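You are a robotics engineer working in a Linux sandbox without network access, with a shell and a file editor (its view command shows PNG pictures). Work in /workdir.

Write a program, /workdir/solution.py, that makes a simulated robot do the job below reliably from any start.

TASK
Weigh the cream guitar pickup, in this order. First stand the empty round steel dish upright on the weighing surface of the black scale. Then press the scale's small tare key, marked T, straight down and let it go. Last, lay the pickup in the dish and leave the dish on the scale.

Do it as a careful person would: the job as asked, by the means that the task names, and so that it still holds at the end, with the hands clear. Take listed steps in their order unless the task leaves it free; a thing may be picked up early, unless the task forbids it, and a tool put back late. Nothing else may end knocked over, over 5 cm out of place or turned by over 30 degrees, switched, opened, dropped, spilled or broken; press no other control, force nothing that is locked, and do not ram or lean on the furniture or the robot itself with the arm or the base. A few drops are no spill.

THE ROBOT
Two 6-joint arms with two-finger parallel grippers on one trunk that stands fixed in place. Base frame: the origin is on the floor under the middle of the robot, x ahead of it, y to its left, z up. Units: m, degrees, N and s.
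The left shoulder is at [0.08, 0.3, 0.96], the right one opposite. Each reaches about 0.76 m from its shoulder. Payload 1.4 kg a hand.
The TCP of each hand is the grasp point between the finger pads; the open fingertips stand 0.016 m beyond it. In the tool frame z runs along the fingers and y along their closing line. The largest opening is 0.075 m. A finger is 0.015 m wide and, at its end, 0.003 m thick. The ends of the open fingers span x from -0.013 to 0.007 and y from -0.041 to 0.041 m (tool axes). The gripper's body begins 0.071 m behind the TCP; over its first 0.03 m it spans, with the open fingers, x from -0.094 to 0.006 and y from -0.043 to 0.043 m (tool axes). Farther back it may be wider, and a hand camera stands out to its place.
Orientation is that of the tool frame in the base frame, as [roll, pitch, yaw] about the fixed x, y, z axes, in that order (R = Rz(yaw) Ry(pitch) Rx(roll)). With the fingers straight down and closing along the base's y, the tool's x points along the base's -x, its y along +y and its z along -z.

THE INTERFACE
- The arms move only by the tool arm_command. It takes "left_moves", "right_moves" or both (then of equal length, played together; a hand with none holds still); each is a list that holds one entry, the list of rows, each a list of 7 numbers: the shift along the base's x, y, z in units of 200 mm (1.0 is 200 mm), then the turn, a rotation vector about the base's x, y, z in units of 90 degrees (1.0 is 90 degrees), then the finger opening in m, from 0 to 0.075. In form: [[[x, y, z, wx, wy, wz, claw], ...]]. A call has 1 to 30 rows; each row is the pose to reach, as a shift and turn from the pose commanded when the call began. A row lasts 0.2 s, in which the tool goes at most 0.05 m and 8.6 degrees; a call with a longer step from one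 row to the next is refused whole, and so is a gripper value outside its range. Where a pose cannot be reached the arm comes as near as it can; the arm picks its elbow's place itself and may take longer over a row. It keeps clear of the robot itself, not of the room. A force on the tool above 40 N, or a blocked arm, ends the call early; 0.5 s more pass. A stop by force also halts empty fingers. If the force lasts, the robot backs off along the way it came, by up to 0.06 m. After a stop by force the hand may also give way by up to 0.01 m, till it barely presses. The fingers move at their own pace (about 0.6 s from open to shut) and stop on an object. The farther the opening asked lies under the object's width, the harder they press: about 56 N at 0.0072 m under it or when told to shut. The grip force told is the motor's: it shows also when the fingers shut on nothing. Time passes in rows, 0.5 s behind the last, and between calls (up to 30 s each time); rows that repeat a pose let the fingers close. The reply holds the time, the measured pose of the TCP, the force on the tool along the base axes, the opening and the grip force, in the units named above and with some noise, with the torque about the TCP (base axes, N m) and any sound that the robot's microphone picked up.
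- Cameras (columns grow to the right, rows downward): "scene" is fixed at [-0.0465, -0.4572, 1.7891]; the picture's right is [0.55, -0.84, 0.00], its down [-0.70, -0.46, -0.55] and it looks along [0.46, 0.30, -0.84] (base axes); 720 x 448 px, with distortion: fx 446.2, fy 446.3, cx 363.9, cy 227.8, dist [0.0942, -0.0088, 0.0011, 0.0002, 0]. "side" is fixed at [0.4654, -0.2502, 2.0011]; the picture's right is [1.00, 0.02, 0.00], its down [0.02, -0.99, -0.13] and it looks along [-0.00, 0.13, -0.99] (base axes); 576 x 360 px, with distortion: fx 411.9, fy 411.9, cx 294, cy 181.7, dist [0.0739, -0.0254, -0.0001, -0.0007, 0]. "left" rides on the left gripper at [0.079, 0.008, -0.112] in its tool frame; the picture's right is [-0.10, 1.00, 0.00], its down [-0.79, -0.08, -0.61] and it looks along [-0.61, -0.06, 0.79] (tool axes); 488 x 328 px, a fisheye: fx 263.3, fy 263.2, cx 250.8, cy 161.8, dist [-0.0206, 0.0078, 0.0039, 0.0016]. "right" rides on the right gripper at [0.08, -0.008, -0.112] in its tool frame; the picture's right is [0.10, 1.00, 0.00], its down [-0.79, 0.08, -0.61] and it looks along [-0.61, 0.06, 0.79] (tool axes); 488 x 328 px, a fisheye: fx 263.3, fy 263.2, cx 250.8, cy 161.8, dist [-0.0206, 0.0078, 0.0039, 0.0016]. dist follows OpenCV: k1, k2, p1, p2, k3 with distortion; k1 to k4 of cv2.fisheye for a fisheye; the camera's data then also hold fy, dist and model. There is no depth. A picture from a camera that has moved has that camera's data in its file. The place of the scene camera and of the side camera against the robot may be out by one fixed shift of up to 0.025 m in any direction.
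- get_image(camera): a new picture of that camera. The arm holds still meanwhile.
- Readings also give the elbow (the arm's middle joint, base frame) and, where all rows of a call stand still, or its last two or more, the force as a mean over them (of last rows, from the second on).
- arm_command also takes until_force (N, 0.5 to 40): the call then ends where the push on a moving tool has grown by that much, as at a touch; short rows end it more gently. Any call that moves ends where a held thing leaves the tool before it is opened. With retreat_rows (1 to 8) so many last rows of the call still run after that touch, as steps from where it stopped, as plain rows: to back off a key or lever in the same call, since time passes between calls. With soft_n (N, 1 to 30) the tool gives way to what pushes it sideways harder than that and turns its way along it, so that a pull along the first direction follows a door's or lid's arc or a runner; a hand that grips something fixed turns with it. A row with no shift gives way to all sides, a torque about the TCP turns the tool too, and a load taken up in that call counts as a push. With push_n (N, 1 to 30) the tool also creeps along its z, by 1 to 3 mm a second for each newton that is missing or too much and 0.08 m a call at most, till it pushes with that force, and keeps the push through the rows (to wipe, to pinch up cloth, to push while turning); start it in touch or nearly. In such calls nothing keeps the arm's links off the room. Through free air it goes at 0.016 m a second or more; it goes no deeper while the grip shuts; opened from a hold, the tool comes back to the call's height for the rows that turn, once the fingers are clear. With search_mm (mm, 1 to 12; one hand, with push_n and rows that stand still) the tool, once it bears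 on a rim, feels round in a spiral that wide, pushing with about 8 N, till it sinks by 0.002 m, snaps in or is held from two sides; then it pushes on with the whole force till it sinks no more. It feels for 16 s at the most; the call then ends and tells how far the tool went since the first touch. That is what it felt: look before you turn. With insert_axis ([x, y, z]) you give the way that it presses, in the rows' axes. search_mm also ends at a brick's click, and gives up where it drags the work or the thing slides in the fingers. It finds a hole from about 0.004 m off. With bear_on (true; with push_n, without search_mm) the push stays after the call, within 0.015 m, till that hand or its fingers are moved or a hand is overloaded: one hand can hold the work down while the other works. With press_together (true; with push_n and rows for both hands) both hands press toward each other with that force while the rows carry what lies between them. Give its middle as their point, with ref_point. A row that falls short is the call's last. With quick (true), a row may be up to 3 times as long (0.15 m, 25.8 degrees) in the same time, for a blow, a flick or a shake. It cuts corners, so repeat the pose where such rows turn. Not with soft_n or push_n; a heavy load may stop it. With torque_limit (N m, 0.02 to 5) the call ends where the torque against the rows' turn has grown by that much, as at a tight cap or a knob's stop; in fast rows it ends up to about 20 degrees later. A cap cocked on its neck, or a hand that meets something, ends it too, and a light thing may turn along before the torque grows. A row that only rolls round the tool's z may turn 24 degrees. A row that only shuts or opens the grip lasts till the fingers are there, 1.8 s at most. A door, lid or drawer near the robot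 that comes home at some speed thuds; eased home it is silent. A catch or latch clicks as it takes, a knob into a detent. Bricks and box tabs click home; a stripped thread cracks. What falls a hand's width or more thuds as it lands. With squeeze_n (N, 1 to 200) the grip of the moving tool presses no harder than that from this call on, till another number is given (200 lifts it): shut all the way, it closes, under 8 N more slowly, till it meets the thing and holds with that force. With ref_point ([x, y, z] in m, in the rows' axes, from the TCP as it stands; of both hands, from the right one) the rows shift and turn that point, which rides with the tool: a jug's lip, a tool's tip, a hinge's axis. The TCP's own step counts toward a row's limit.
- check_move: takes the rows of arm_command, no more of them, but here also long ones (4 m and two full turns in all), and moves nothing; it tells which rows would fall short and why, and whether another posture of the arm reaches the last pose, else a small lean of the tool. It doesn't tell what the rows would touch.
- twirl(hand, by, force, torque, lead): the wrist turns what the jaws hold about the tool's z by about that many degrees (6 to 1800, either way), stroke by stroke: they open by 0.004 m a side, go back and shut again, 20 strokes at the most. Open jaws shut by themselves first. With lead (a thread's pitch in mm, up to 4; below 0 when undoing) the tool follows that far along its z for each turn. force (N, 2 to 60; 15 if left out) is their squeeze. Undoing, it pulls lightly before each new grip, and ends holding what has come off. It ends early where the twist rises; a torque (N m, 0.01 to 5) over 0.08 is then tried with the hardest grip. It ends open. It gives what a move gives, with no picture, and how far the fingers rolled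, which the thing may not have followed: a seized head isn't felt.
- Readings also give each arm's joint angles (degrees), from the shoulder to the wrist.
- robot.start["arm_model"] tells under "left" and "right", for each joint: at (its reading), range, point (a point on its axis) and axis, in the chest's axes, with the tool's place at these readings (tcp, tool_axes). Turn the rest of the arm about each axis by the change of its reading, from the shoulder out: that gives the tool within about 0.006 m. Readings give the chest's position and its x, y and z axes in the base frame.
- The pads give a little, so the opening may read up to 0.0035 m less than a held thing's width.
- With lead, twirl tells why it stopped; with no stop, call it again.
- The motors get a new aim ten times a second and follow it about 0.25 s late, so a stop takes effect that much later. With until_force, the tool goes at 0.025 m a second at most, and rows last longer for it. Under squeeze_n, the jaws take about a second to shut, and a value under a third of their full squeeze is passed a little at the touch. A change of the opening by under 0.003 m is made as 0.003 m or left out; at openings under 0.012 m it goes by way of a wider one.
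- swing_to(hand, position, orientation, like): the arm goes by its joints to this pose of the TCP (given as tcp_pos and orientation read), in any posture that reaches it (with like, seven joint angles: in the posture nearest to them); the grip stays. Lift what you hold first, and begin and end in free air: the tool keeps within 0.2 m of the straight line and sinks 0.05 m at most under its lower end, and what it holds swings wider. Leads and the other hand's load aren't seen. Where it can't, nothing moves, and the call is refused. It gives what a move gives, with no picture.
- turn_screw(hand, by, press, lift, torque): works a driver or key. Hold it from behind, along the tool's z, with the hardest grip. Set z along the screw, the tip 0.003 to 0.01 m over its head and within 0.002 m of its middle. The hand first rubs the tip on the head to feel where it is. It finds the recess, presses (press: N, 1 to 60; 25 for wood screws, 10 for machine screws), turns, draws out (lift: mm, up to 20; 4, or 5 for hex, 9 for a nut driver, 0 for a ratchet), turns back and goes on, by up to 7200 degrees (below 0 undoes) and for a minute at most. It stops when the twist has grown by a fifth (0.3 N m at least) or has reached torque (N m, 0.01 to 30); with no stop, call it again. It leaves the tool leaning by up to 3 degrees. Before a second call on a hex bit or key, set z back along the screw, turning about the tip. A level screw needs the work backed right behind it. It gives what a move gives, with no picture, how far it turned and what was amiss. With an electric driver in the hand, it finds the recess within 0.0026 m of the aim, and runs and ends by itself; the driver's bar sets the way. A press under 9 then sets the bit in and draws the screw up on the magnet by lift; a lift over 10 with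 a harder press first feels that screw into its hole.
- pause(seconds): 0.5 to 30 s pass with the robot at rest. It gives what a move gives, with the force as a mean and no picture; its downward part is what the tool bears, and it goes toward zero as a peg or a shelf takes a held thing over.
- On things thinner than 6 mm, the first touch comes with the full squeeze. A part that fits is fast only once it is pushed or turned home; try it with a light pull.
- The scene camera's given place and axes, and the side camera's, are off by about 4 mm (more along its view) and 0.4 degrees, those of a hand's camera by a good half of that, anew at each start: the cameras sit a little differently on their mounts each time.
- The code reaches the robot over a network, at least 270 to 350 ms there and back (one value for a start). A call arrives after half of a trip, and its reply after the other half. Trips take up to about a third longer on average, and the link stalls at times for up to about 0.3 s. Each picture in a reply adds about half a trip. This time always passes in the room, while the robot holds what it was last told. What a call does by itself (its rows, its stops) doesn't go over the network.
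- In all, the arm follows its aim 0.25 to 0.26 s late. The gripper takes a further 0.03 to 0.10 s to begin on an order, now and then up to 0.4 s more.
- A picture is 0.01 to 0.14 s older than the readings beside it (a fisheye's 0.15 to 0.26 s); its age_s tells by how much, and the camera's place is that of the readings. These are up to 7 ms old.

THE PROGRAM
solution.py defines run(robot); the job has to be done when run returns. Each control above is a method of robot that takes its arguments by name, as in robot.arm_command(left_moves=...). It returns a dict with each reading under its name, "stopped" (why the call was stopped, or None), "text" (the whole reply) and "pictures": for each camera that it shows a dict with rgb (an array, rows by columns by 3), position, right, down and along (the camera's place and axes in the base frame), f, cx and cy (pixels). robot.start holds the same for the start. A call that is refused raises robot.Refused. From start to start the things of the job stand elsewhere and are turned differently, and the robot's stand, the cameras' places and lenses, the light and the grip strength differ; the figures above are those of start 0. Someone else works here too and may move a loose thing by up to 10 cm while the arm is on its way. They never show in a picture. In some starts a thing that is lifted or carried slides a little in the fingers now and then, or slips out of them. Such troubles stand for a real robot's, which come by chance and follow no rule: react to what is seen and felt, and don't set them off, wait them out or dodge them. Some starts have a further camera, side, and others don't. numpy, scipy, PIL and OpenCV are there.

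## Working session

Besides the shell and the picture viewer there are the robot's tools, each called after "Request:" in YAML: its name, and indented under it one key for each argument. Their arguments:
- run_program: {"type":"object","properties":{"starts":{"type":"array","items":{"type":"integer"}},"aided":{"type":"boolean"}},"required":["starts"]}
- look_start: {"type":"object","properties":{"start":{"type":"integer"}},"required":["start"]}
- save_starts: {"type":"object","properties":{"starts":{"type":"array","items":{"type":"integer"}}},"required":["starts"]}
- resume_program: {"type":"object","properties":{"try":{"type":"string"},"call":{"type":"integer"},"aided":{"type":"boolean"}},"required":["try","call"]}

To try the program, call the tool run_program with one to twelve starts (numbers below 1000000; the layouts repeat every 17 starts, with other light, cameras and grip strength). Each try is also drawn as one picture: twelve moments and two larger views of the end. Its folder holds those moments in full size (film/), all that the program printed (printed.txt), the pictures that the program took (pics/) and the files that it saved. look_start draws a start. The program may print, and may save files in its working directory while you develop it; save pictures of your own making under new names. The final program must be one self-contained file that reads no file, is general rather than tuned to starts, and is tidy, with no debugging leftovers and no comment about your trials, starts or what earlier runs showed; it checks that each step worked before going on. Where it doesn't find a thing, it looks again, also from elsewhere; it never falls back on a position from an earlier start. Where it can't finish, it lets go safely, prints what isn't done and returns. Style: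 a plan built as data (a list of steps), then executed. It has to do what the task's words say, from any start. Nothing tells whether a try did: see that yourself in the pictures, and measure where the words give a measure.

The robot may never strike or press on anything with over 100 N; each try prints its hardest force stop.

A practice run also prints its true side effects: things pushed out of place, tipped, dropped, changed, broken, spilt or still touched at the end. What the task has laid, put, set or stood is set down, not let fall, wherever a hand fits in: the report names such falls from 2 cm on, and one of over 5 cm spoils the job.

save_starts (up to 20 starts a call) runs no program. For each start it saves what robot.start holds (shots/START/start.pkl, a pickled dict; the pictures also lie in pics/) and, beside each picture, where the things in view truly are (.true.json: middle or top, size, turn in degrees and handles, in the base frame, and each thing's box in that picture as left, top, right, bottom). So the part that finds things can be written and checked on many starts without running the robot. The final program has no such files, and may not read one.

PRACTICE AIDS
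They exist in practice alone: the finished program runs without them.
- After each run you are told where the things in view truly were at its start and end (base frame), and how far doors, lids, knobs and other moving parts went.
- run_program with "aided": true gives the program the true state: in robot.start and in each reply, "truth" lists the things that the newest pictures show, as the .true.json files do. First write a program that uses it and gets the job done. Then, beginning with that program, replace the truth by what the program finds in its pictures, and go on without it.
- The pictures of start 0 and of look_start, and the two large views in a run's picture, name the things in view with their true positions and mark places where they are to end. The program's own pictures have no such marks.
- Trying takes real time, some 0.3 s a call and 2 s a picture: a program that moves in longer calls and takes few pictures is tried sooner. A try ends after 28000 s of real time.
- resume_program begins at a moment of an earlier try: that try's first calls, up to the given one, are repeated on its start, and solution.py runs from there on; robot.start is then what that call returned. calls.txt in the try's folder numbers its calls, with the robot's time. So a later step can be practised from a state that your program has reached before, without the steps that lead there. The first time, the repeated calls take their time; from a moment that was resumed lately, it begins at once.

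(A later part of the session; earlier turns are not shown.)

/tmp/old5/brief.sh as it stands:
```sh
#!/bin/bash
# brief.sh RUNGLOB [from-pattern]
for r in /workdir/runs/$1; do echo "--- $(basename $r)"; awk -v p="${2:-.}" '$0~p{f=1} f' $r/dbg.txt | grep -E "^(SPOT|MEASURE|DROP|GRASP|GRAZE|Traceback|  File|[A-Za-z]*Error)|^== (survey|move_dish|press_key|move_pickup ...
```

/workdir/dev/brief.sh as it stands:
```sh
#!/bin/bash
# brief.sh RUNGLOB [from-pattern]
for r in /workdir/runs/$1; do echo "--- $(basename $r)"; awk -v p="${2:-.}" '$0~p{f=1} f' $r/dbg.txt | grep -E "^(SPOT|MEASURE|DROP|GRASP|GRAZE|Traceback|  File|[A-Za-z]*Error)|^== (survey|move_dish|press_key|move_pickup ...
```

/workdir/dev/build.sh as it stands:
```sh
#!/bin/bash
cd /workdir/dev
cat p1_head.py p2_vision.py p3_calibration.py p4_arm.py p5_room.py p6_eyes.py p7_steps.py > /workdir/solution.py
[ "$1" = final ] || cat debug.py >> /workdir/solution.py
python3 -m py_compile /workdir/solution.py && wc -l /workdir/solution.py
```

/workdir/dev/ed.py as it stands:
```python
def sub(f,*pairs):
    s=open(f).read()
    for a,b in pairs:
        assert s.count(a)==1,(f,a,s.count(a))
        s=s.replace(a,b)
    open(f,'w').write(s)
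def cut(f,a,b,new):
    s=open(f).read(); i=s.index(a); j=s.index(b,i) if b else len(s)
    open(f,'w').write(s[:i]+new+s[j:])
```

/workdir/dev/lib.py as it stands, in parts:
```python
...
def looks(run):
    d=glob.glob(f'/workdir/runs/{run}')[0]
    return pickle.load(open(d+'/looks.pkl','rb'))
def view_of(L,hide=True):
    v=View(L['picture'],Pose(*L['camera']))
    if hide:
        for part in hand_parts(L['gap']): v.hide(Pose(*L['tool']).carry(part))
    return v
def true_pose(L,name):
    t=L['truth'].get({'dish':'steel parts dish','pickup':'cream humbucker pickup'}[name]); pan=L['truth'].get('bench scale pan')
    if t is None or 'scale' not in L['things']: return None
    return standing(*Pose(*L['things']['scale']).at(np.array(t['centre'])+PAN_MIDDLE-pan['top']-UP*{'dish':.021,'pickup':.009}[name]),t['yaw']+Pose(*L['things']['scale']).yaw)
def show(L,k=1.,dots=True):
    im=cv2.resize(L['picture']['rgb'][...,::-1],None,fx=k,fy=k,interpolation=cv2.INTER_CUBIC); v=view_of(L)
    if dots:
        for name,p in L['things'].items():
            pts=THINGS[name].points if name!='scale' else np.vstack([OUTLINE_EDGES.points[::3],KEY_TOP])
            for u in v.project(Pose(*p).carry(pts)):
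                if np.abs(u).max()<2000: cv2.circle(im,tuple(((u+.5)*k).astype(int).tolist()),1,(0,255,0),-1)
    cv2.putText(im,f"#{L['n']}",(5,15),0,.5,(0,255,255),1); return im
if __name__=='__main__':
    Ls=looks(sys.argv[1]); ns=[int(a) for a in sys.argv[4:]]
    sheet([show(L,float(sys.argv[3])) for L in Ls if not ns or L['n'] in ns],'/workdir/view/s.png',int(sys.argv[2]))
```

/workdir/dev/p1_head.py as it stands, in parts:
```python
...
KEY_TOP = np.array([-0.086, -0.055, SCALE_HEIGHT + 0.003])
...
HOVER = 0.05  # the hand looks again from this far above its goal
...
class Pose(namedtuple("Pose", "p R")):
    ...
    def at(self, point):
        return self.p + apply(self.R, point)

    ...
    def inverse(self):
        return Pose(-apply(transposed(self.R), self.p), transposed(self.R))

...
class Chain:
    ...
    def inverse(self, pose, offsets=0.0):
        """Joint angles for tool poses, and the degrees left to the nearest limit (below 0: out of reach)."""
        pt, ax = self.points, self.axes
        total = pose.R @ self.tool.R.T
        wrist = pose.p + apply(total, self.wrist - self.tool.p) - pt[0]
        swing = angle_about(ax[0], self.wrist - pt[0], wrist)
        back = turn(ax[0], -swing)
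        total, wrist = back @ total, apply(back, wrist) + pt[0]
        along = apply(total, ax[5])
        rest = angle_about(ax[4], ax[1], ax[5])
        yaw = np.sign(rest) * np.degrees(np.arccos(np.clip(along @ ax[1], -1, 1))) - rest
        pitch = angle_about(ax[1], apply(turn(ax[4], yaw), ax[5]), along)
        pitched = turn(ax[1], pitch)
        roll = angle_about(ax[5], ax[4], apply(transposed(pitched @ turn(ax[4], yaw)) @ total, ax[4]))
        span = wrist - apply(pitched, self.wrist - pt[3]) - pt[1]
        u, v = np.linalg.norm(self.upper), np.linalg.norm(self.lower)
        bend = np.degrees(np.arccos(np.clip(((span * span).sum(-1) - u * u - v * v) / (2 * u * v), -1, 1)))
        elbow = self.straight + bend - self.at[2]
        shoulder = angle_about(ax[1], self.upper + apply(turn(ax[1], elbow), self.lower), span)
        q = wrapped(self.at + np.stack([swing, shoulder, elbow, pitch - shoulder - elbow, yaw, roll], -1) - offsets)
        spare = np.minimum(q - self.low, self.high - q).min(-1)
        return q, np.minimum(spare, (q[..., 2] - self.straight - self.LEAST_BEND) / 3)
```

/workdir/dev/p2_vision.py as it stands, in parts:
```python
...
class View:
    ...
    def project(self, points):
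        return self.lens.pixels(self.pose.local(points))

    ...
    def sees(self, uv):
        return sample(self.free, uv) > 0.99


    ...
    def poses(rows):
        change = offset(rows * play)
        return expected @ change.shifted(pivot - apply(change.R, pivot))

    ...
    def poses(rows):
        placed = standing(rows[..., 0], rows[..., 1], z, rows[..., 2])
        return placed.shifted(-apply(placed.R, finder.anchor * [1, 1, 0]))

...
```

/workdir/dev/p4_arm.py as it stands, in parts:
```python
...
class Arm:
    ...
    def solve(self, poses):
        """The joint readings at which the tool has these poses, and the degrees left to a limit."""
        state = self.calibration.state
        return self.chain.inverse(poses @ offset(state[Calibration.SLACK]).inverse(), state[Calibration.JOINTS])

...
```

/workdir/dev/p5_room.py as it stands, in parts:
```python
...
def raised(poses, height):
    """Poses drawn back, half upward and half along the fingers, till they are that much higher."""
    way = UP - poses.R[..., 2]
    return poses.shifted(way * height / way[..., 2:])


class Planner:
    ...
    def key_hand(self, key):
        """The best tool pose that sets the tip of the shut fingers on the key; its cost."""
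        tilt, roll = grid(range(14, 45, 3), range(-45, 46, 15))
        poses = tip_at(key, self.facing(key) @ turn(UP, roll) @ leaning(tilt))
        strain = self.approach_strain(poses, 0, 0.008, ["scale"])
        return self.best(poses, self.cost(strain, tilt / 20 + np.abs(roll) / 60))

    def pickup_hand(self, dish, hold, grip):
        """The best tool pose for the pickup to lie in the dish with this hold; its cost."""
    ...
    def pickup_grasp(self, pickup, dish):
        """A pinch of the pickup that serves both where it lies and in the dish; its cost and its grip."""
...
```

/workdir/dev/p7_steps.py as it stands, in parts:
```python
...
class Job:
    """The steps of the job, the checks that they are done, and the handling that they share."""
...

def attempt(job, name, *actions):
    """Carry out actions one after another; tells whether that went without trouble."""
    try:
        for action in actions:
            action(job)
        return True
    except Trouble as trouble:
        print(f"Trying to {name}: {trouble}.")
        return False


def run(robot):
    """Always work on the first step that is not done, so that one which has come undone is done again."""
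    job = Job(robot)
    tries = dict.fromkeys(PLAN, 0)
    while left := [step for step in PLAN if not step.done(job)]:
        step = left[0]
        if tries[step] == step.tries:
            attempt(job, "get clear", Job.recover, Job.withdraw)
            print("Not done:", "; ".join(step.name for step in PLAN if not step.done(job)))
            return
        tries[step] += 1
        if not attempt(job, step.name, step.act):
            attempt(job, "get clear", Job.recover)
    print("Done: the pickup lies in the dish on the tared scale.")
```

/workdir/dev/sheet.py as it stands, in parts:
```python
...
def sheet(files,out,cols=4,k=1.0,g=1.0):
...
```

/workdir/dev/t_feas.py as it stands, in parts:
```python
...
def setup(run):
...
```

```bash
cd /workdir/dev; cat > t_el.py <<'E'
from t_feas import *
for run in sorted(glob.glob('/workdir/runs/030_*'))+sorted(glob.glob('/workdir/runs/033_*'))[:6]:
    pl,room,p0=setup(os.path.basename(run)); ch=pl.arm.chain
    g,c,grip=pl.pickup_grasp(p0,room.poses['dish']); hold=p0.inverse()@g
    r,c2=pl.pickup_hand(room.poses['dish'],hold,grip); k,c3=pl.key_hand(room.poses['scale'].at(KEY_TOP))
    f=lambda g:'bend %2.0f/%2.0f lean %2.0f'%(pl.arm.solve(g)[0][2]-ch.straight,pl.arm.solve(raised(g,HOVER))[0][2]-ch.straight,180-g.tilt)
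    print(run[-4:],'%.1f'%c,grip.opening,f(g),'|',f(r),'|',f(k))
E
python3 t_el.py > /tmp/a.txt; sed -i 's|self.LEAST_BEND) / 3)|self.LEAST_BEND) / 4)|' p1_head.py; python3 t_el.py > /tmp/b.txt; paste /tmp/a.txt /tmp/b.txt
```

```text
3000 2.7 0.058 bend 45/41 lean 40 | bend 45/41 lean 40 | bend 48/37 lean 17	3000 2.7 0.058 bend 45/41 lean 40 | bend 45/41 lean 40 | bend 48/37 lean 17
3001 2.6 0.075 bend 55/42 lean 44 | bend 43/40 lean 44 | bend 46/35 lean 20	3001 2.6 0.075 bend 55/42 lean 44 | bend 43/40 lean 44 | bend 46/35 lean 20
3002 1.2 0.075 bend 61/52 lean 34 | bend 37/28 lean 34 | bend 48/36 lean 14	3002 1.4 0.075 bend 66/57 lean 40 | bend 53/48 lean 40 | bend 48/36 lean 14
3003 6.5 0.058 bend 78/77 lean 47 | bend 34/34 lean 50 | bend 40/29 lean 26	3003 6.5 0.058 bend 78/77 lean 47 | bend 34/34 lean 50 | bend 48/40 lean 29
3004 1.6 0.058 bend 78/75 lean 47 | bend 29/28 lean 47 | bend 40/29 lean 26	3004 1.7 0.058 bend 78/75 lean 47 | bend 35/35 lean 50 | bend 48/40 lean 29
3005 6.2 0.075 bend 35/31 lean 47 | bend 45/43 lean 47 | bend 45/35 lean 23	3005 6.2 0.075 bend 35/31 lean 47 | bend 45/43 lean 47 | bend 45/35 lean 23
3006 1.4 0.075 bend 60/57 lean 40 | bend 42/37 lean 40 | bend 45/33 lean 17	3006 1.4 0.075 bend 60/57 lean 40 | bend 42/37 lean 40 | bend 45/33 lean 17
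3007 3.1 0.058 bend 31/32 lean 47 | bend 37/35 lean 47 | bend 40/28 lean 23	3007 3.4 0.058 bend 31/32 lean 47 | bend 37/35 lean 47 | bend 47/38 lean 26
3008 2.9 0.075 bend 45/45 lean 47 | bend 29/31 lean 53 | bend 42/34 lean 32	3008 3.1 0.075 bend 42/43 lean 47 | bend 36/39 lean 56 | bend 42/34 lean 32
3009 3.7 0.075 bend 32/26 lean 47 | bend 30/30 lean 50 | bend 42/33 lean 29	3009 4.0 0.075 bend 34/28 lean 47 | bend 33/33 lean 50 | bend 42/33 lean 29
3010 5.8 0.075 bend 41/42 lean 47 | bend 29/27 lean 47 | bend 43/33 lean 26	3010 6.2 0.075 bend 41/42 lean 47 | bend 38/38 lean 50 | bend 43/33 lean 26
3011 3.1 0.075 bend 76/72 lean 47 | bend 69/66 lean 47 | bend 51/39 lean 14	3011 3.1 0.075 bend 76/72 lean 47 | bend 69/66 lean 47 | bend 51/39 lean 14
t183 inf 0.058 bend  1/ 1 lean 14 | bend  1/ 1 lean 11 | bend 45/34 lean 23	t183 inf 0.058 bend  1/ 1 lean 14 | bend  1/ 1 lean 11 | bend 45/34 lean 23
3012 3.1 0.075 bend 93/91 lean 47 | bend 34/33 lean 50 | bend 45/37 lean 29	3012 3.1 0.075 bend 93/91 lean 47 | bend 34/33 lean 50 | bend 45/37 lean 29
3013 2.4 0.075 bend 57/44 lean 40 | bend 40/34 lean 40 | bend 46/33 lean 17	3013 2.4 0.075 bend 57/44 lean 40 | bend 40/34 lean 40 | bend 46/33 lean 17
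3014 4.5 0.058 bend 37/29 lean 44 | bend 35/31 lean 44 | bend 41/29 lean 23	3014 4.6 0.058 bend 37/29 lean 44 | bend 35/31 lean 44 | bend 48/40 lean 26
3015 3.2 0.075 bend 28/28 lean 47 | bend 34/33 lean 47 | bend 46/37 lean 26	3015 3.6 0.075 bend 31/30 lean 47 | bend 37/35 lean 47 | bend 46/37 lean 26
3016 1.8 0.058 bend 77/75 lean 44 | bend 42/38 lean 44 | bend 44/32 lean 20	3016 1.8 0.058 bend 77/75 lean 44 | bend 42/38 lean 44 | bend 44/32 lean 20
```

```bash
cd /workdir/dev; sed -i 's|self.LEAST_BEND) / 4)|self.LEAST_BEND) / 3)|' p1_head.py; grep -E "^(LOOK|SPOT|MEASURE|== [a-z_]*$)" /workdir/runs/033_start183/dbg.txt | head -28 | cut -c1-150
```

```text
== survey
LOOK #4 scale_seen False weight None q [0. 0. 0. 0. 0. 0.] scale [  0.   0. 900.] 0.0 slack [0. 0. 0.]
SPOT scale [574.1  10.3 897.1] -1.6 score 0.72  
LOOK #6 scale_seen True weight False q [-0.  -0.1  2.1  4.   1.6 -2.6] scale [572.6  10.3 899.9] -0.0 slack [ 1.8 -0.1  0.1]
LOOK #8 scale_seen True weight False q [ 0.  -0.3  2.3  4.1  1.2 -3.1] scale [569.8  12.3 901.3] 0.7 slack [1.2 0.2 1.2]
LOOK #10 scale_seen False weight None q [ 0.  -0.3  2.3  4.1  1.2 -3.1] scale [569.8  12.3 901.3] 0.7 slack [0. 0. 0.]
SPOT pickup [ 653.3 -156.8  901.3] 148.3 score 0.80  
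== move_dish
LOOK #12 scale_seen False weight None q [ 0.  -0.3  2.3  4.1  1.2 -3.1] scale [569.8  12.3 901.3] 0.7 slack [0. 0. 0.]
SPOT dish [ 608.5 -322.   901.3] 0.0 score 0.55  
== take
== approach
LOOK #14 scale_seen False weight None q [ 0.  -0.3  2.3  4.1  1.2 -3.1] scale [569.8  12.3 901.3] 0.7 slack [0. 0. 0.]
MEASURE #14 dish score 0.57 [ 607.9 -316.7  899. ] tilt 0.8 vs expected [-0.7  5.3 -2.4] [0.4 0.7 0. ] 
MEASURE #25 dish score 0.63 [ 597.2 -300.7  939.4] tilt 6.5 vs expected [-6.   1.3 -5.2] [-0.1  6.2  0.4] 
MEASURE #29 dish score 0.62 [586.6  11.1 937.9] tilt 1.0 vs expected [-0.3 -0.6 -0.3] [ 1.1 -0.8 -0.1] 
== set_down
== let_go
LOOK #38 scale_seen False weight None q [ 0.  -0.3  2.3  4.1  1.2 -3.1] scale [569.8  12.3 901.3] 0.7 slack [0. 0. 0.]
SPOT dish [594.5  13.6 919.3] 0.0 score 0.55  
== press_key
LOOK #40 scale_seen True weight True q [ 0.  -0.3  2.3  4.1  1.2 -3. ] scale [569.7  12.5 901.3] 0.6 slack [-0.1 -0.3 -0.2]
SPOT scale [569.7  12.5 901.3] 0.6 score 0.59  
LOOK #43 scale_seen True weight True q [-0.  -0.4  2.2  4.2  1.2 -2.9] scale [569.7  11.8 902. ] 0.4 slack [-0.8 -0.3 -0.3]
LOOK #55 scale_seen True weight False q [ 0.  -0.4  2.2  4.2  1.2 -2.9] scale [569.4  12.  902.3] 0.4 slack [ 0.6 -0.1  0.2]
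SPOT scale [569.4  12.  902.3] 0.4 score 0.64  
== move_pickup
LOOK #57 scale_seen False weight None q [ 0.  -0.4  2.2  4.2  1.2 -2.9] scale [569.4  12.  902.3] 0.4 slack [0. 0. 0.]
```

```bash
cd /workdir/dev; cat > e9.py <<'E'
from ed import *
sub('p7_steps.py',
('''def attempt(job, name, *actions):
    """Carry out actions one after another; tells whether that went without trouble."""
    try:
        for action in actions:
            action(job)
        return True
    except Trouble as trouble:
        print(f"Trying to {name}: {trouble}.")
        return False
''','''def attempt(job, name, action, tries=1):
    """Carry out an action; tells whether that went without trouble within so many tries."""
    for _ in range(tries):
        try:
            action(job)
            return True
        except Trouble as trouble:
            print(f"Trying to {name}: {trouble}.")
    return False
'''),
('''            attempt(job, "get clear", Job.recover, Job.withdraw)
''','''            attempt(job, "take the hand away", Job.withdraw)
'''),
('''            attempt(job, "get clear", Job.recover)
''','''            attempt(job, "get clear", Job.recover, 3)
'''))
E
python3 e9.py; ./build.sh; cat hook_slip.py >> ../solution.py; echo '_N, _RANGE = 3, (0.06, 0.12)' >> ../solution.py
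```

```text
1604 /workdir/solution.py
```

Request:
run_program:
  starts: [184,185,186,187]
  aided: true

```text
start 184: the program ran to its end; ended at 1190 s after 203 calls; force stops 0; side effects: cream pickup was dropped, not set down; cream humbucker pickup was let fall 6 cm into its place; picture: runs/034_start184/film.png
truly, at the start (base frame, m): steel parts dish middle [0.628, -0.487, 0.921], turned 10.0 degrees; bench scale pan top [0.608, -0.062, 0.918], turned -90.0 degrees; bench scale tare button middle [0.504, -0.117, 0.919], slid to -0.0 (shut 0.0, open 0.002); cream humbucker pickup middle [0.628, -0.232, 0.909], turned -87.0 degrees; parts dish top [0.628, -0.487, 0.914], turned 10.0 degrees; bench scale middle [0.59, -0.062, 0.909], turned -90.0 degrees
truly, at the end (base frame, m): steel parts dish middle [0.61, -0.064, 0.939], turned 43.0 degrees; bench scale pan top [0.608, -0.062, 0.918], turned -90.0 degrees; bench scale tare button middle [0.504, -0.117, 0.919], slid to -0.0 (shut 0.0, open 0.002); cream humbucker pickup middle [0.53, -0.139, 0.937], turned -17.0 degrees; parts dish top [0.61, -0.064, 0.932], turned 43.0 degrees; bench scale middle [0.59, -0.062, 0.909], turned -90.0 degrees; potentiometer middle [0.794, -0.362, 1.073], turned 180.0 degrees; amber control knob middle [0.795, -0.362, 0.993], turned -180.0 degrees; potentiometer middle [0.794, -0.265, 1.073], turned 180.0 degrees; black control knob middle [0.794, -0.265, 0.993], turned -180.0 degrees; third second parts cabinet drawer middle [0.813, -0.361, 1.002], slid to 0.0 (shut 0.0, open 0.125); second second parts cabinet drawer middle [0.813, -0.361, 1.075], slid to 0.0 (shut 0.0, open 0.125); third left parts cabinet drawer middle [0.813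, -0.264, 1.002], slid to 0.0 (shut 0.0, open 0.125); second left parts cabinet drawer middle [0.813, -0.264, 1.075], slid to 0.0 (shut 0.0, open 0.125); bottom second parts cabinet drawer middle [0.813, -0.361, 0.929], slid to 0.0 (shut 0.0, open 0.125); third third parts cabinet drawer middle [0.813, -0.458, 1.002], slid to 0.0 (shut 0.0, open 0.125)
truly, parts that move: bench scale tare button slides from 0 (shut) to 2 (open) mm: -0 at the start, -0 to 2 on the way, -0 at the end; third second parts cabinet drawer slides from 0 (shut) to 125 (open) mm: 0 at the start, 0 to 0 on the way, 0 at the end; second second parts cabinet drawer slides from 0 (shut) to 125 (open) mm: 0 at the start, 0 to 0 on the way, 0 at the end; third left parts cabinet drawer slides from 0 (shut) to 125 (open) mm: 0 at the start, 0 to 0 on the way, 0 at the end; second left parts cabinet drawer slides from 0 (shut) to 125 (open) mm: 0 at the start, 0 to 0 on the way, 0 at the end; bottom second parts cabinet drawer slides from 0 (shut) to 125 (open) mm: 0 at the start, 0 to 0 on the way, 0 at the end; third third parts cabinet drawer slides from 0 (shut) to 125 (open) mm: 0 at the start, 0 to 0 on the way, 0 at the end; bottom left parts cabinet drawer slides from 0 (shut) to 125 (open) mm: 0 at the start, 0 to 0 on the way, 0 at the end
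Trying to lay the pickup in the dish: dropped.
Trying to lay the pickup in the dish: dropped.
Trying to lay the pickup in the dish: there is no way to take the pickup.
Trying to lay the pickup in the dish: there is no way to take the pickup.
Trying to lay the pickup in the dish: the pickup is nowhere to be seen.
Trying to lay the pickup in the dish: the pickup is nowhere to be seen.
Trying to lay the pickup in the dish: the pickup is nowhere to be seen.
Trying to lay the pickup in the dish: the pickup is nowhere to be seen.
Not done: lay the pickup in the dish

start 185: the program ran to its end; ended at 533 s after 155 calls; force stops 0; side effects: none; picture: runs/034_start185/film.png
truly, at the start (base frame, m): steel parts dish middle [0.629, -0.303, 0.921], turned -45.0 degrees; bench scale pan top [0.608, 0.011, 0.918], turned -90.0 degrees; bench scale tare button middle [0.504, -0.044, 0.919], slid to -0.0 (shut 0.0, open 0.002); cream humbucker pickup middle [0.694, -0.154, 0.909], turned -167.0 degrees; parts dish top [0.629, -0.303, 0.914], turned -45.0 degrees; bench scale middle [0.59, 0.011, 0.909], turned -90.0 degrees; bottom left parts cabinet drawer middle [0.813, -0.264, 0.929], slid to 0.0 (shut 0.0, open 0.125); bottom second parts cabinet drawer middle [0.813, -0.361, 0.929], slid to 0.0 (shut 0.0, open 0.125); third left parts cabinet drawer middle [0.813, -0.264, 1.002], slid to 0.0 (shut 0.0, open 0.125); third second parts cabinet drawer middle [0.813, -0.361, 1.002], slid to 0.0 (shut 0.0, open 0.125); right cupboard door middle [0.457, -0.425, 0.47], turned to 0.0 degrees (shut 0.0, open 105.0); potentiometer middle [0.794, -0.362, 1.073], turned 180.0 degrees; tremolo spring middle [0.8, -0.482, 0.916], turned -171.0 degrees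; tremolo spring middle [0.812, -0.458, 0.916], turned -180.0 degrees; spare bridge post middle [0.8, -0.459, 0.995], turned -171.0 degrees; bottom third parts cabinet drawer middle [0.813, -0.458, 0.929], slid to 0.0 (shut 0.0, open 0.125)
truly, at the end (base frame, m): steel parts dish middle [0.61, 0.01, 0.939], turned -4.0 degrees; bench scale pan top [0.608, 0.011, 0.918], turned -90.0 degrees; bench scale tare button middle [0.504, -0.044, 0.919], slid to -0.0 (shut 0.0, open 0.002); cream humbucker pickup middle [0.614, 0.009, 0.941], turned -152.0 degrees; parts dish top [0.61, 0.01, 0.932], turned -4.0 degrees; bench scale middle [0.59, 0.011, 0.909], turned -90.0 degrees; amber control knob middle [0.795, -0.362, 0.993], turned -180.0 degrees; black control knob middle [0.794, -0.265, 0.993], turned -180.0 degrees; third second parts cabinet drawer middle [0.813, -0.361, 1.002], slid to 0.0 (shut 0.0, open 0.125); second second parts cabinet drawer middle [0.813, -0.361, 1.075], slid to 0.0 (shut 0.0, open 0.125); third left parts cabinet drawer middle [0.813, -0.264, 1.002], slid to 0.0 (shut 0.0, open 0.125); second left parts cabinet drawer middle [0.813, -0.264, 1.075], slid to 0.0 (shut 0.0, open 0.125); bottom second parts cabinet drawer middle [0.813, -0.361, 0.929], slid to 0.0 (shut 0.0, open 0.125); third third parts cabinet drawer middle [0.813, -0.458, 1.002], slid to 0.0 (shut 0.0, open 0.125); second third parts cabinet drawer middle [0.813, -0.458, 1.075], slid to 0.0 (shut 0.0, open 0.125); top second parts cabinet drawer middle [0.813, -0.361, 1.148], slid to 0.0 (shut 0.0, open 0.125)
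truly, parts that move: bench scale tare button slides from 0 (shut) to 2 (open) mm: -0 at the start, -0 to 2 on the way, -0 at the end; bottom left parts cabinet drawer slides from 0 (shut) to 125 (open) mm: 0 at the start, 0 to 0 on the way, 0 at the end; bottom second parts cabinet drawer slides from 0 (shut) to 125 (open) mm: 0 at the start, 0 to 0 on the way, 0 at the end; third left parts cabinet drawer slides from 0 (shut) to 125 (open) mm: 0 at the start, 0 to 0 on the way, 0 at the end; third second parts cabinet drawer slides from 0 (shut) to 125 (open) mm: 0 at the start, 0 to 0 on the way, 0 at the end; right cupboard door turns from 0 (shut) to 105 (open) degrees: 0 at the start, 0 to 0 on the way, 0 at the end; bottom third parts cabinet drawer slides from 0 (shut) to 125 (open) mm: 0 at the start, 0 to 0 on the way, 0 at the end; second left parts cabinet drawer slides from 0 (shut) to 125 (open) mm: 0 at the start, 0 to 0 on the way, 0 at the end
Trying to lay the pickup in the dish: dropped.
Trying to lay the pickup in the dish: dropped.
Trying to lay the pickup in the dish: dropped.
Done: the pickup lies in the dish on the tared scale.

start 186: the program ran to its end; ended at 1571 s after 222 calls; force stops 0; side effects: cream pickup was dropped, not set down; cream humbucker pickup was let fall 7 cm into its place; picture: runs/034_start186/film.png
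truly, at the start (base frame, m): steel parts dish middle [0.57, -0.362, 0.921], turned -96.0 degrees; bench scale pan top [0.664, -0.02, 0.918], turned -90.0 degrees; bench scale tare button middle [0.56, -0.075, 0.919], slid to -0.0 (shut 0.0, open 0.002); cream humbucker pickup middle [0.693, -0.285, 0.909], turned 90.0 degrees; parts dish top [0.57, -0.362, 0.914], turned -96.0 degrees; bench scale middle [0.646, -0.02, 0.909], turned -90.0 degrees
truly, at the end (base frame, m): steel parts dish middle [0.664, -0.017, 0.939], turned -95.0 degrees; bench scale pan top [0.664, -0.02, 0.918], turned -90.0 degrees; bench scale tare button middle [0.56, -0.075, 0.919], slid to -0.0 (shut 0.0, open 0.002); cream humbucker pickup middle [0.673, -0.132, 0.92], turned 123.0 degrees; parts dish top [0.664, -0.017, 0.932], turned -95.0 degrees; potentiometer middle [0.794, -0.362, 1.073], turned 180.0 degrees; amber control knob middle [0.795, -0.362, 0.993], turned -180.0 degrees; bench scale middle [0.646, -0.02, 0.909], turned -90.0 degrees; potentiometer middle [0.794, -0.265, 1.073], turned 180.0 degrees; neck screw middle [0.778, -0.268, 0.915], turned -171.0 degrees; third second parts cabinet drawer middle [0.813, -0.361, 1.002], slid to 0.0 (shut 0.0, open 0.125); second second parts cabinet drawer middle [0.813, -0.361, 1.075], slid to 0.0 (shut 0.0, open 0.125); third left parts cabinet drawer middle [0.813, -0.264, 1.002], slid to 0.0 (shut 0.0, open 0.125); second left parts cabinet drawer middle [0.813, -0.264, 1.075], slid to 0.0 (shut 0.0, open 0.125); bottom second parts cabinet drawer middle [0.813, -0.361, 0.929], slid to 0.0 (shut 0.0, open 0.125); third third parts cabinet drawer middle [0.813, -0.458, 1.002], slid to 0.0 (shut 0.0, open 0.125)
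truly, parts that move: bench scale tare button slides from 0 (shut) to 2 (open) mm: -0 at the start, -0 to 2 on the way, -0 at the end; third second parts cabinet drawer slides from 0 (shut) to 125 (open) mm: 0 at the start, 0 to 0 on the way, 0 at the end; second second parts cabinet drawer slides from 0 (shut) to 125 (open) mm: 0 at the start, 0 to 0 on the way, 0 at the end; third left parts cabinet drawer slides from 0 (shut) to 125 (open) mm: 0 at the start, 0 to 0 on the way, 0 at the end; second left parts cabinet drawer slides from 0 (shut) to 125 (open) mm: 0 at the start, 0 to 0 on the way, 0 at the end; bottom left parts cabinet drawer slides from 0 (shut) to 125 (open) mm: 0 at the start, 0 to 0 on the way, 0 at the end; top left parts cabinet drawer slides from 0 (shut) to 125 (open) mm: 0 at the start, 0 to 0 on the way, 0 at the end; bottom second parts cabinet drawer slides from 0 (shut) to 125 (open) mm: 0 at the start, 0 to 0 on the way, 0 at the end
Trying to lay the pickup in the dish: dropped.
Trying to lay the pickup in the dish: there is no way to take the pickup.
Trying to lay the pickup in the dish: the pickup is nowhere to be seen.
Trying to lay the pickup in the dish: the pickup is not where it was.
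Trying to lay the pickup in the dish: the pickup is nowhere to be seen.
Trying to lay the pickup in the dish: there is no way to take the pickup.
Trying to lay the pickup in the dish: the pickup is nowhere to be seen.
Trying to lay the pickup in the dish: there is no way to take the pickup.
Not done: lay the pickup in the dish

start 187: the program ran to its end; ended at 393 s after 143 calls; force stops 0; side effects: none; picture: runs/034_start187/film.png
truly, at the start (base frame, m): steel parts dish middle [0.529, -0.377, 0.921], turned -102.0 degrees; bench scale pan top [0.608, 0.03, 0.918], turned -90.0 degrees; bench scale tare button middle [0.504, -0.025, 0.919], slid to -0.0 (shut 0.0, open 0.002); cream humbucker pickup middle [0.644, -0.17, 0.909], turned 64.0 degrees; parts dish top [0.529, -0.377, 0.914], turned -102.0 degrees; bench scale middle [0.59, 0.03, 0.909], turned -90.0 degrees
truly, at the end (base frame, m): steel parts dish middle [0.61, 0.03, 0.939], turned -94.0 degrees; bench scale pan top [0.608, 0.03, 0.918], turned -90.0 degrees; bench scale tare button middle [0.504, -0.025, 0.919], slid to -0.0 (shut 0.0, open 0.002); cream humbucker pickup middle [0.613, 0.031, 0.95], turned 32.0 degrees; parts dish top [0.61, 0.03, 0.932], turned -94.0 degrees; bench scale middle [0.59, 0.03, 0.909], turned -90.0 degrees; amber control knob middle [0.795, -0.362, 0.993], turned -180.0 degrees; black control knob middle [0.794, -0.265, 0.993], turned -180.0 degrees; neck screw middle [0.778, -0.268, 0.915], turned -171.0 degrees; third second parts cabinet drawer middle [0.813, -0.361, 1.002], slid to 0.0 (shut 0.0, open 0.125); second second parts cabinet drawer middle [0.813, -0.361, 1.075], slid to 0.0 (shut 0.0, open 0.125); third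 left parts cabinet drawer middle [0.813, -0.264, 1.002], slid to 0.0 (shut 0.0, open 0.125); second left parts cabinet drawer middle [0.813, -0.264, 1.075], slid to 0.0 (shut 0.0, open 0.125); bottom second parts cabinet drawer middle [0.813, -0.361, 0.929], slid to 0.0 (shut 0.0, open 0.125); third third parts cabinet drawer middle [0.813, -0.458, 1.002], slid to 0.0 (shut 0.0, open 0.125); second third parts cabinet drawer middle [0.813, -0.458, 1.075], slid to 0.0 (shut 0.0, open 0.125)
truly, parts that move: bench scale tare button slides from 0 (shut) to 2 (open) mm: -0 at the start, -0 to 2 on the way, -0 at the end; third second parts cabinet drawer slides from 0 (shut) to 125 (open) mm: 0 at the start, 0 to 0 on the way, 0 at the end; second second parts cabinet drawer slides from 0 (shut) to 125 (open) mm: 0 at the start, 0 to 0 on the way, 0 at the end; third left parts cabinet drawer slides from 0 (shut) to 125 (open) mm: 0 at the start, 0 to 0 on the way, 0 at the end; second left parts cabinet drawer slides from 0 (shut) to 125 (open) mm: 0 at the start, 0 to 0 on the way, 0 at the end; bottom second parts cabinet drawer slides from 0 (shut) to 125 (open) mm: 0 at the start, 0 to 0 on the way, 0 at the end; bottom left parts cabinet drawer slides from 0 (shut) to 125 (open) mm: 0 at the start, 0 to 0 on the way, 0 at the end; top left parts cabinet drawer slides from 0 (shut) to 125 (open) mm: 0 at the start, 0 to 0 on the way, 0 at the end
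Trying to lay the pickup in the dish: dropped.
Trying to lay the pickup in the dish: dropped.
Trying to lay the pickup in the dish: dropped.
Done: the pickup lies in the dish on the tared scale.
```

```bash
cd /workdir/dev; ./brief.sh "034_start18[46]" "DROP at" | grep -v None | awk '!seen[$0]++' | head -44; python3 - <<'E'
from lib import *
ims=[]
for run,n0 in (('034_start184',95),('034_start186',70)):
    Ls=[L for L in looks(run) if L['n']>n0]
    def c(L):
        v=view_of(L); p=true_pose(L,'pickup'); uv=v.project(p.p[None])[0]
        return uv if (v.sees(uv[None,None])[0,0] and 70<uv[0]<410 and 50<uv[1]<200) else None
    good=[(L,c(L)) for L in Ls if c(L) is not None][:4]
    for L,uv in good:
        im=cv2.getRectSubPix(L['picture']['rgb'][...,::-1].copy(),(150,110),tuple(map(float,uv))); im=cv2.resize(im,None,fx=2,fy=2,interpolation=cv2.INTER_CUBIC)
        cv2.putText(im,f"#{L['n']}",(5,15),0,.5,(0,255,255),1); ims.append(im)
sheet(ims,'/workdir/view/s.png',4)
E
```

```text
--- 034_start184
DROP at [ 584.6 -169.9  995. ] from the dish's middle 103 over the bench 96
DROP gap 0.0
== move_pickup TROUBLE dropped
SPOT pickup [ 490.6 -188.7  898.2] 150.3 score 0.89  ERR [ 0.9 -2.   0. ] true tilt 0
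SPOT pickup [ 490.5 -188.1  898.2] 149.5 score 0.91  ERR [ 0.9 -1.4  0. ] true tilt 0
GRASP cost 1.0 opening=0.058
MEASURE #76 pickup score 0.88 [ 491.1 -190.1  898.2] tilt 0.0 ERR [ 1.5 -2.8 -1.4] true tilt 0
DROP at [ 536.  -108.8  999.7] from the dish's middle 73 over the bench 100
SPOT pickup [ 632.9 -621.   899.4] -65.9 score 0.79 BACK ERR [ 119.8 -479.9  -28. ] true tilt 96
SPOT pickup [ 751.4 -622.   899.4] 152.1 score 0.73 SIDE ERR [ 238.2 -480.2  -28. ] true tilt 96
SPOT pickup [ 705.1 -638.1  899.4] -141.5 score 0.71 SIDE ERR [ 192.  -496.6  -28. ] true tilt 96
GRASP cost inf opening=0.05
== move_pickup TROUBLE there is no way to take the pickup
SPOT pickup [ 734.5 -638.3  899.4] -61.2 score 0.66 SIDE ERR [ 221.5 -496.7  -28. ] true tilt 96
SPOT pickup [ 508.6 -140.2  917.4] -17.8 score 0.73 SIDE ERR [ -7.3   0.1 -10. ] true tilt 96
SPOT pickup [ 508.5 -619.3  899.4] -168.6 score 0.68 BACK ERR [  -5.1 -478.8  -28. ] true tilt 96
== move_pickup TROUBLE the pickup is nowhere to be seen
SPOT pickup [ 583.2 -628.1  899.6] -47.7 score 0.67 BACK ERR [  69.2 -488.   -28. ] true tilt 96
SPOT pickup [ 522.4 -125.1  918.1] 162.4 score 0.46 SIDE ERR [  6.2  14.5 -10. ] true tilt 96
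SPOT pickup [ 502.8 -620.   900.2] 10.7 score 0.68 BACK ERR [ -12.7 -480.3  -28. ] true tilt 96
--- 034_start186
DROP at [ 656.4 -107.1  991.1] from the dish's middle 97 over the bench 88
SPOT pickup [ 507.  -615.2  902.7] -170.6 score 0.69 BACK ERR [-170.8 -490.8  -11. ] true tilt 17
SPOT pickup [ 693.1 -133.9  901.8] -4.3 score 0.68 BACK ERR [ 20.8 -12.  -11. ] true tilt 17
SPOT pickup [ 688.1 -128.2  901.8] 99.6 score 0.46  ERR [ 15.9  -6.2 -11. ] true tilt 17
GRASP cost inf opening=0.058
SPOT pickup [ 684.  -138.3  900.9] 34.0 score 0.65 BACK ERR [ 10.5 -15.9 -11. ] true tilt 17
SPOT pickup [ 510.  -616.5  900.5] -170.3 score 0.69 BACK ERR [-166.8 -493.5  -11. ] true tilt 17
SPOT pickup [ 682.6 -135.   900.1] -4.7 score 0.67 BACK ERR [  8.7 -12.7 -11. ] true tilt 17
SPOT pickup [ 687.  -127.9  900.1] 119.0 score 0.55  ERR [ 13.1  -5.7 -11. ] true tilt 17
GRASP cost 7.7 opening=0.075
== move_pickup TROUBLE the pickup is not where it was
SPOT pickup [ 684.9 -138.3  900.4] 34.2 score 0.66 BACK ERR [ 11.1 -15.6 -11. ] true tilt 17
SPOT pickup [ 493.2 -635.1  900.2] 97.9 score 0.78 BACK ERR [-183.  -511.9  -11. ] true tilt 17
SPOT pickup [ 694.2 -135.8  900. ] -4.6 score 0.66 BACK ERR [ 20.3 -13.3 -11. ] true tilt 17
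SPOT pickup [ 689.  -129.3  900. ] 99.8 score 0.47  ERR [ 15.1  -6.9 -11. ] true tilt 17
SPOT pickup [ 695.8 -130.7  899.8] -139.6 score 0.66 BACK ERR [ 21.7  -7.9 -11. ] true tilt 17
SPOT pickup [ 685.8 -124.6  899.5] -78.2 score 0.65 BACK ERR [ 11.6  -2.3 -11. ] true tilt 17
```

View /workdir/view/s.png

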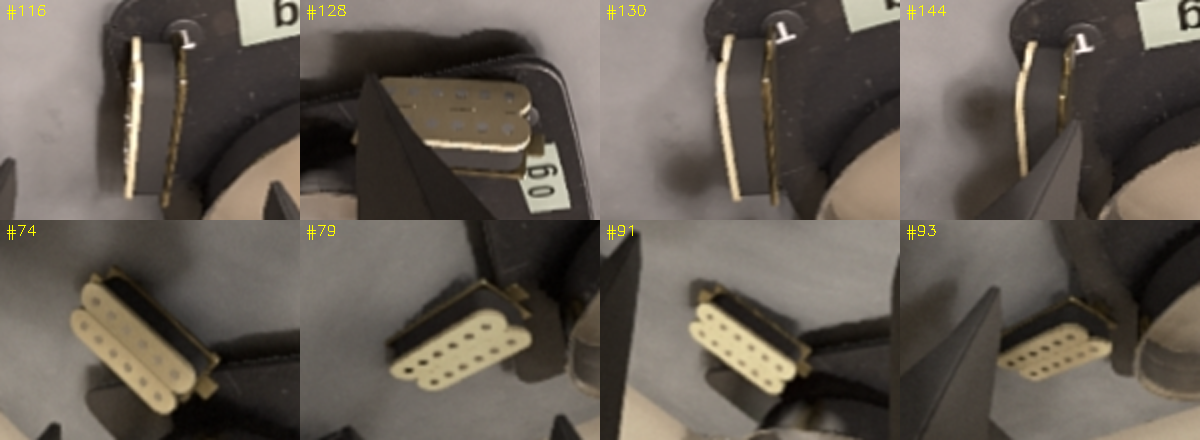

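```bash
cd /workdir/dev; ls; wc -l p*.py; cat build.sh
```

```text
brief.sh
build.sh
cam.py
core0.py
debug.py
e1.py
e2.py
e3.py
e4.py
e5.py
e6.py
e7.py
e8.py
e9.py
ed.py
err.pkl
errm.py
explore2.py
explore_head.py
fing.py
fing2.py
hook_drop.py
hook_low.py
hook_slip.py
hook_tumble.py
kin.py
lag.py
lib.py
mount.py
o1.py
o2.py
o3.py
old1
old2
old3
old4
old5
old6
old7
p1_head.py
p2_vision.py
p3_calibration.py
p4_arm.py
p5_room.py
p6_eyes.py
p7_steps.py
reach1.py
sfit.py
sheet.py
t_16.py
t_183.py
t_acc.py
t_bend.py
t_cal.py
t_chan.py
t_crop.py
t_disp.py
t_el.py
t_fall.py
t_feas.py
t_first.py
t_fixed.py
t_fp.py
t_fpd.py
t_h.py
t_hold.py
t_hold2.py
t_map.py
t_map2.py
t_moved.py
t_one.py
t_pf.py
t_plan.py
t_pm.py
t_poles.py
t_set.py
t_set2.py
t_settle.py
t_sh.py
t_sh2.py
t_sh3.py
t_sh4.py
t_sight.py
t_solid.py
t_solid2.py
t_stiff.py
t_y.py
tri.py
x_lag.py
x_lag2.py
z1.py
z2.py
z3.py
  229 p1_head.py
  310 p2_vision.py
  139 p3_calibration.py
  149 p4_arm.py
  237 p5_room.py
  183 p6_eyes.py
  261 p7_steps.py
 1508 total
#!/bin/bash
cd /workdir/dev
cat p1_head.py p2_vision.py p3_calibration.py p4_arm.py p5_room.py p6_eyes.py p7_steps.py > /workdir/solution.py
[ "$1" = final ] || cat debug.py >> /workdir/solution.py
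python3 -m py_compile /workdir/solution.py && wc -l /workdir/solution.py
```

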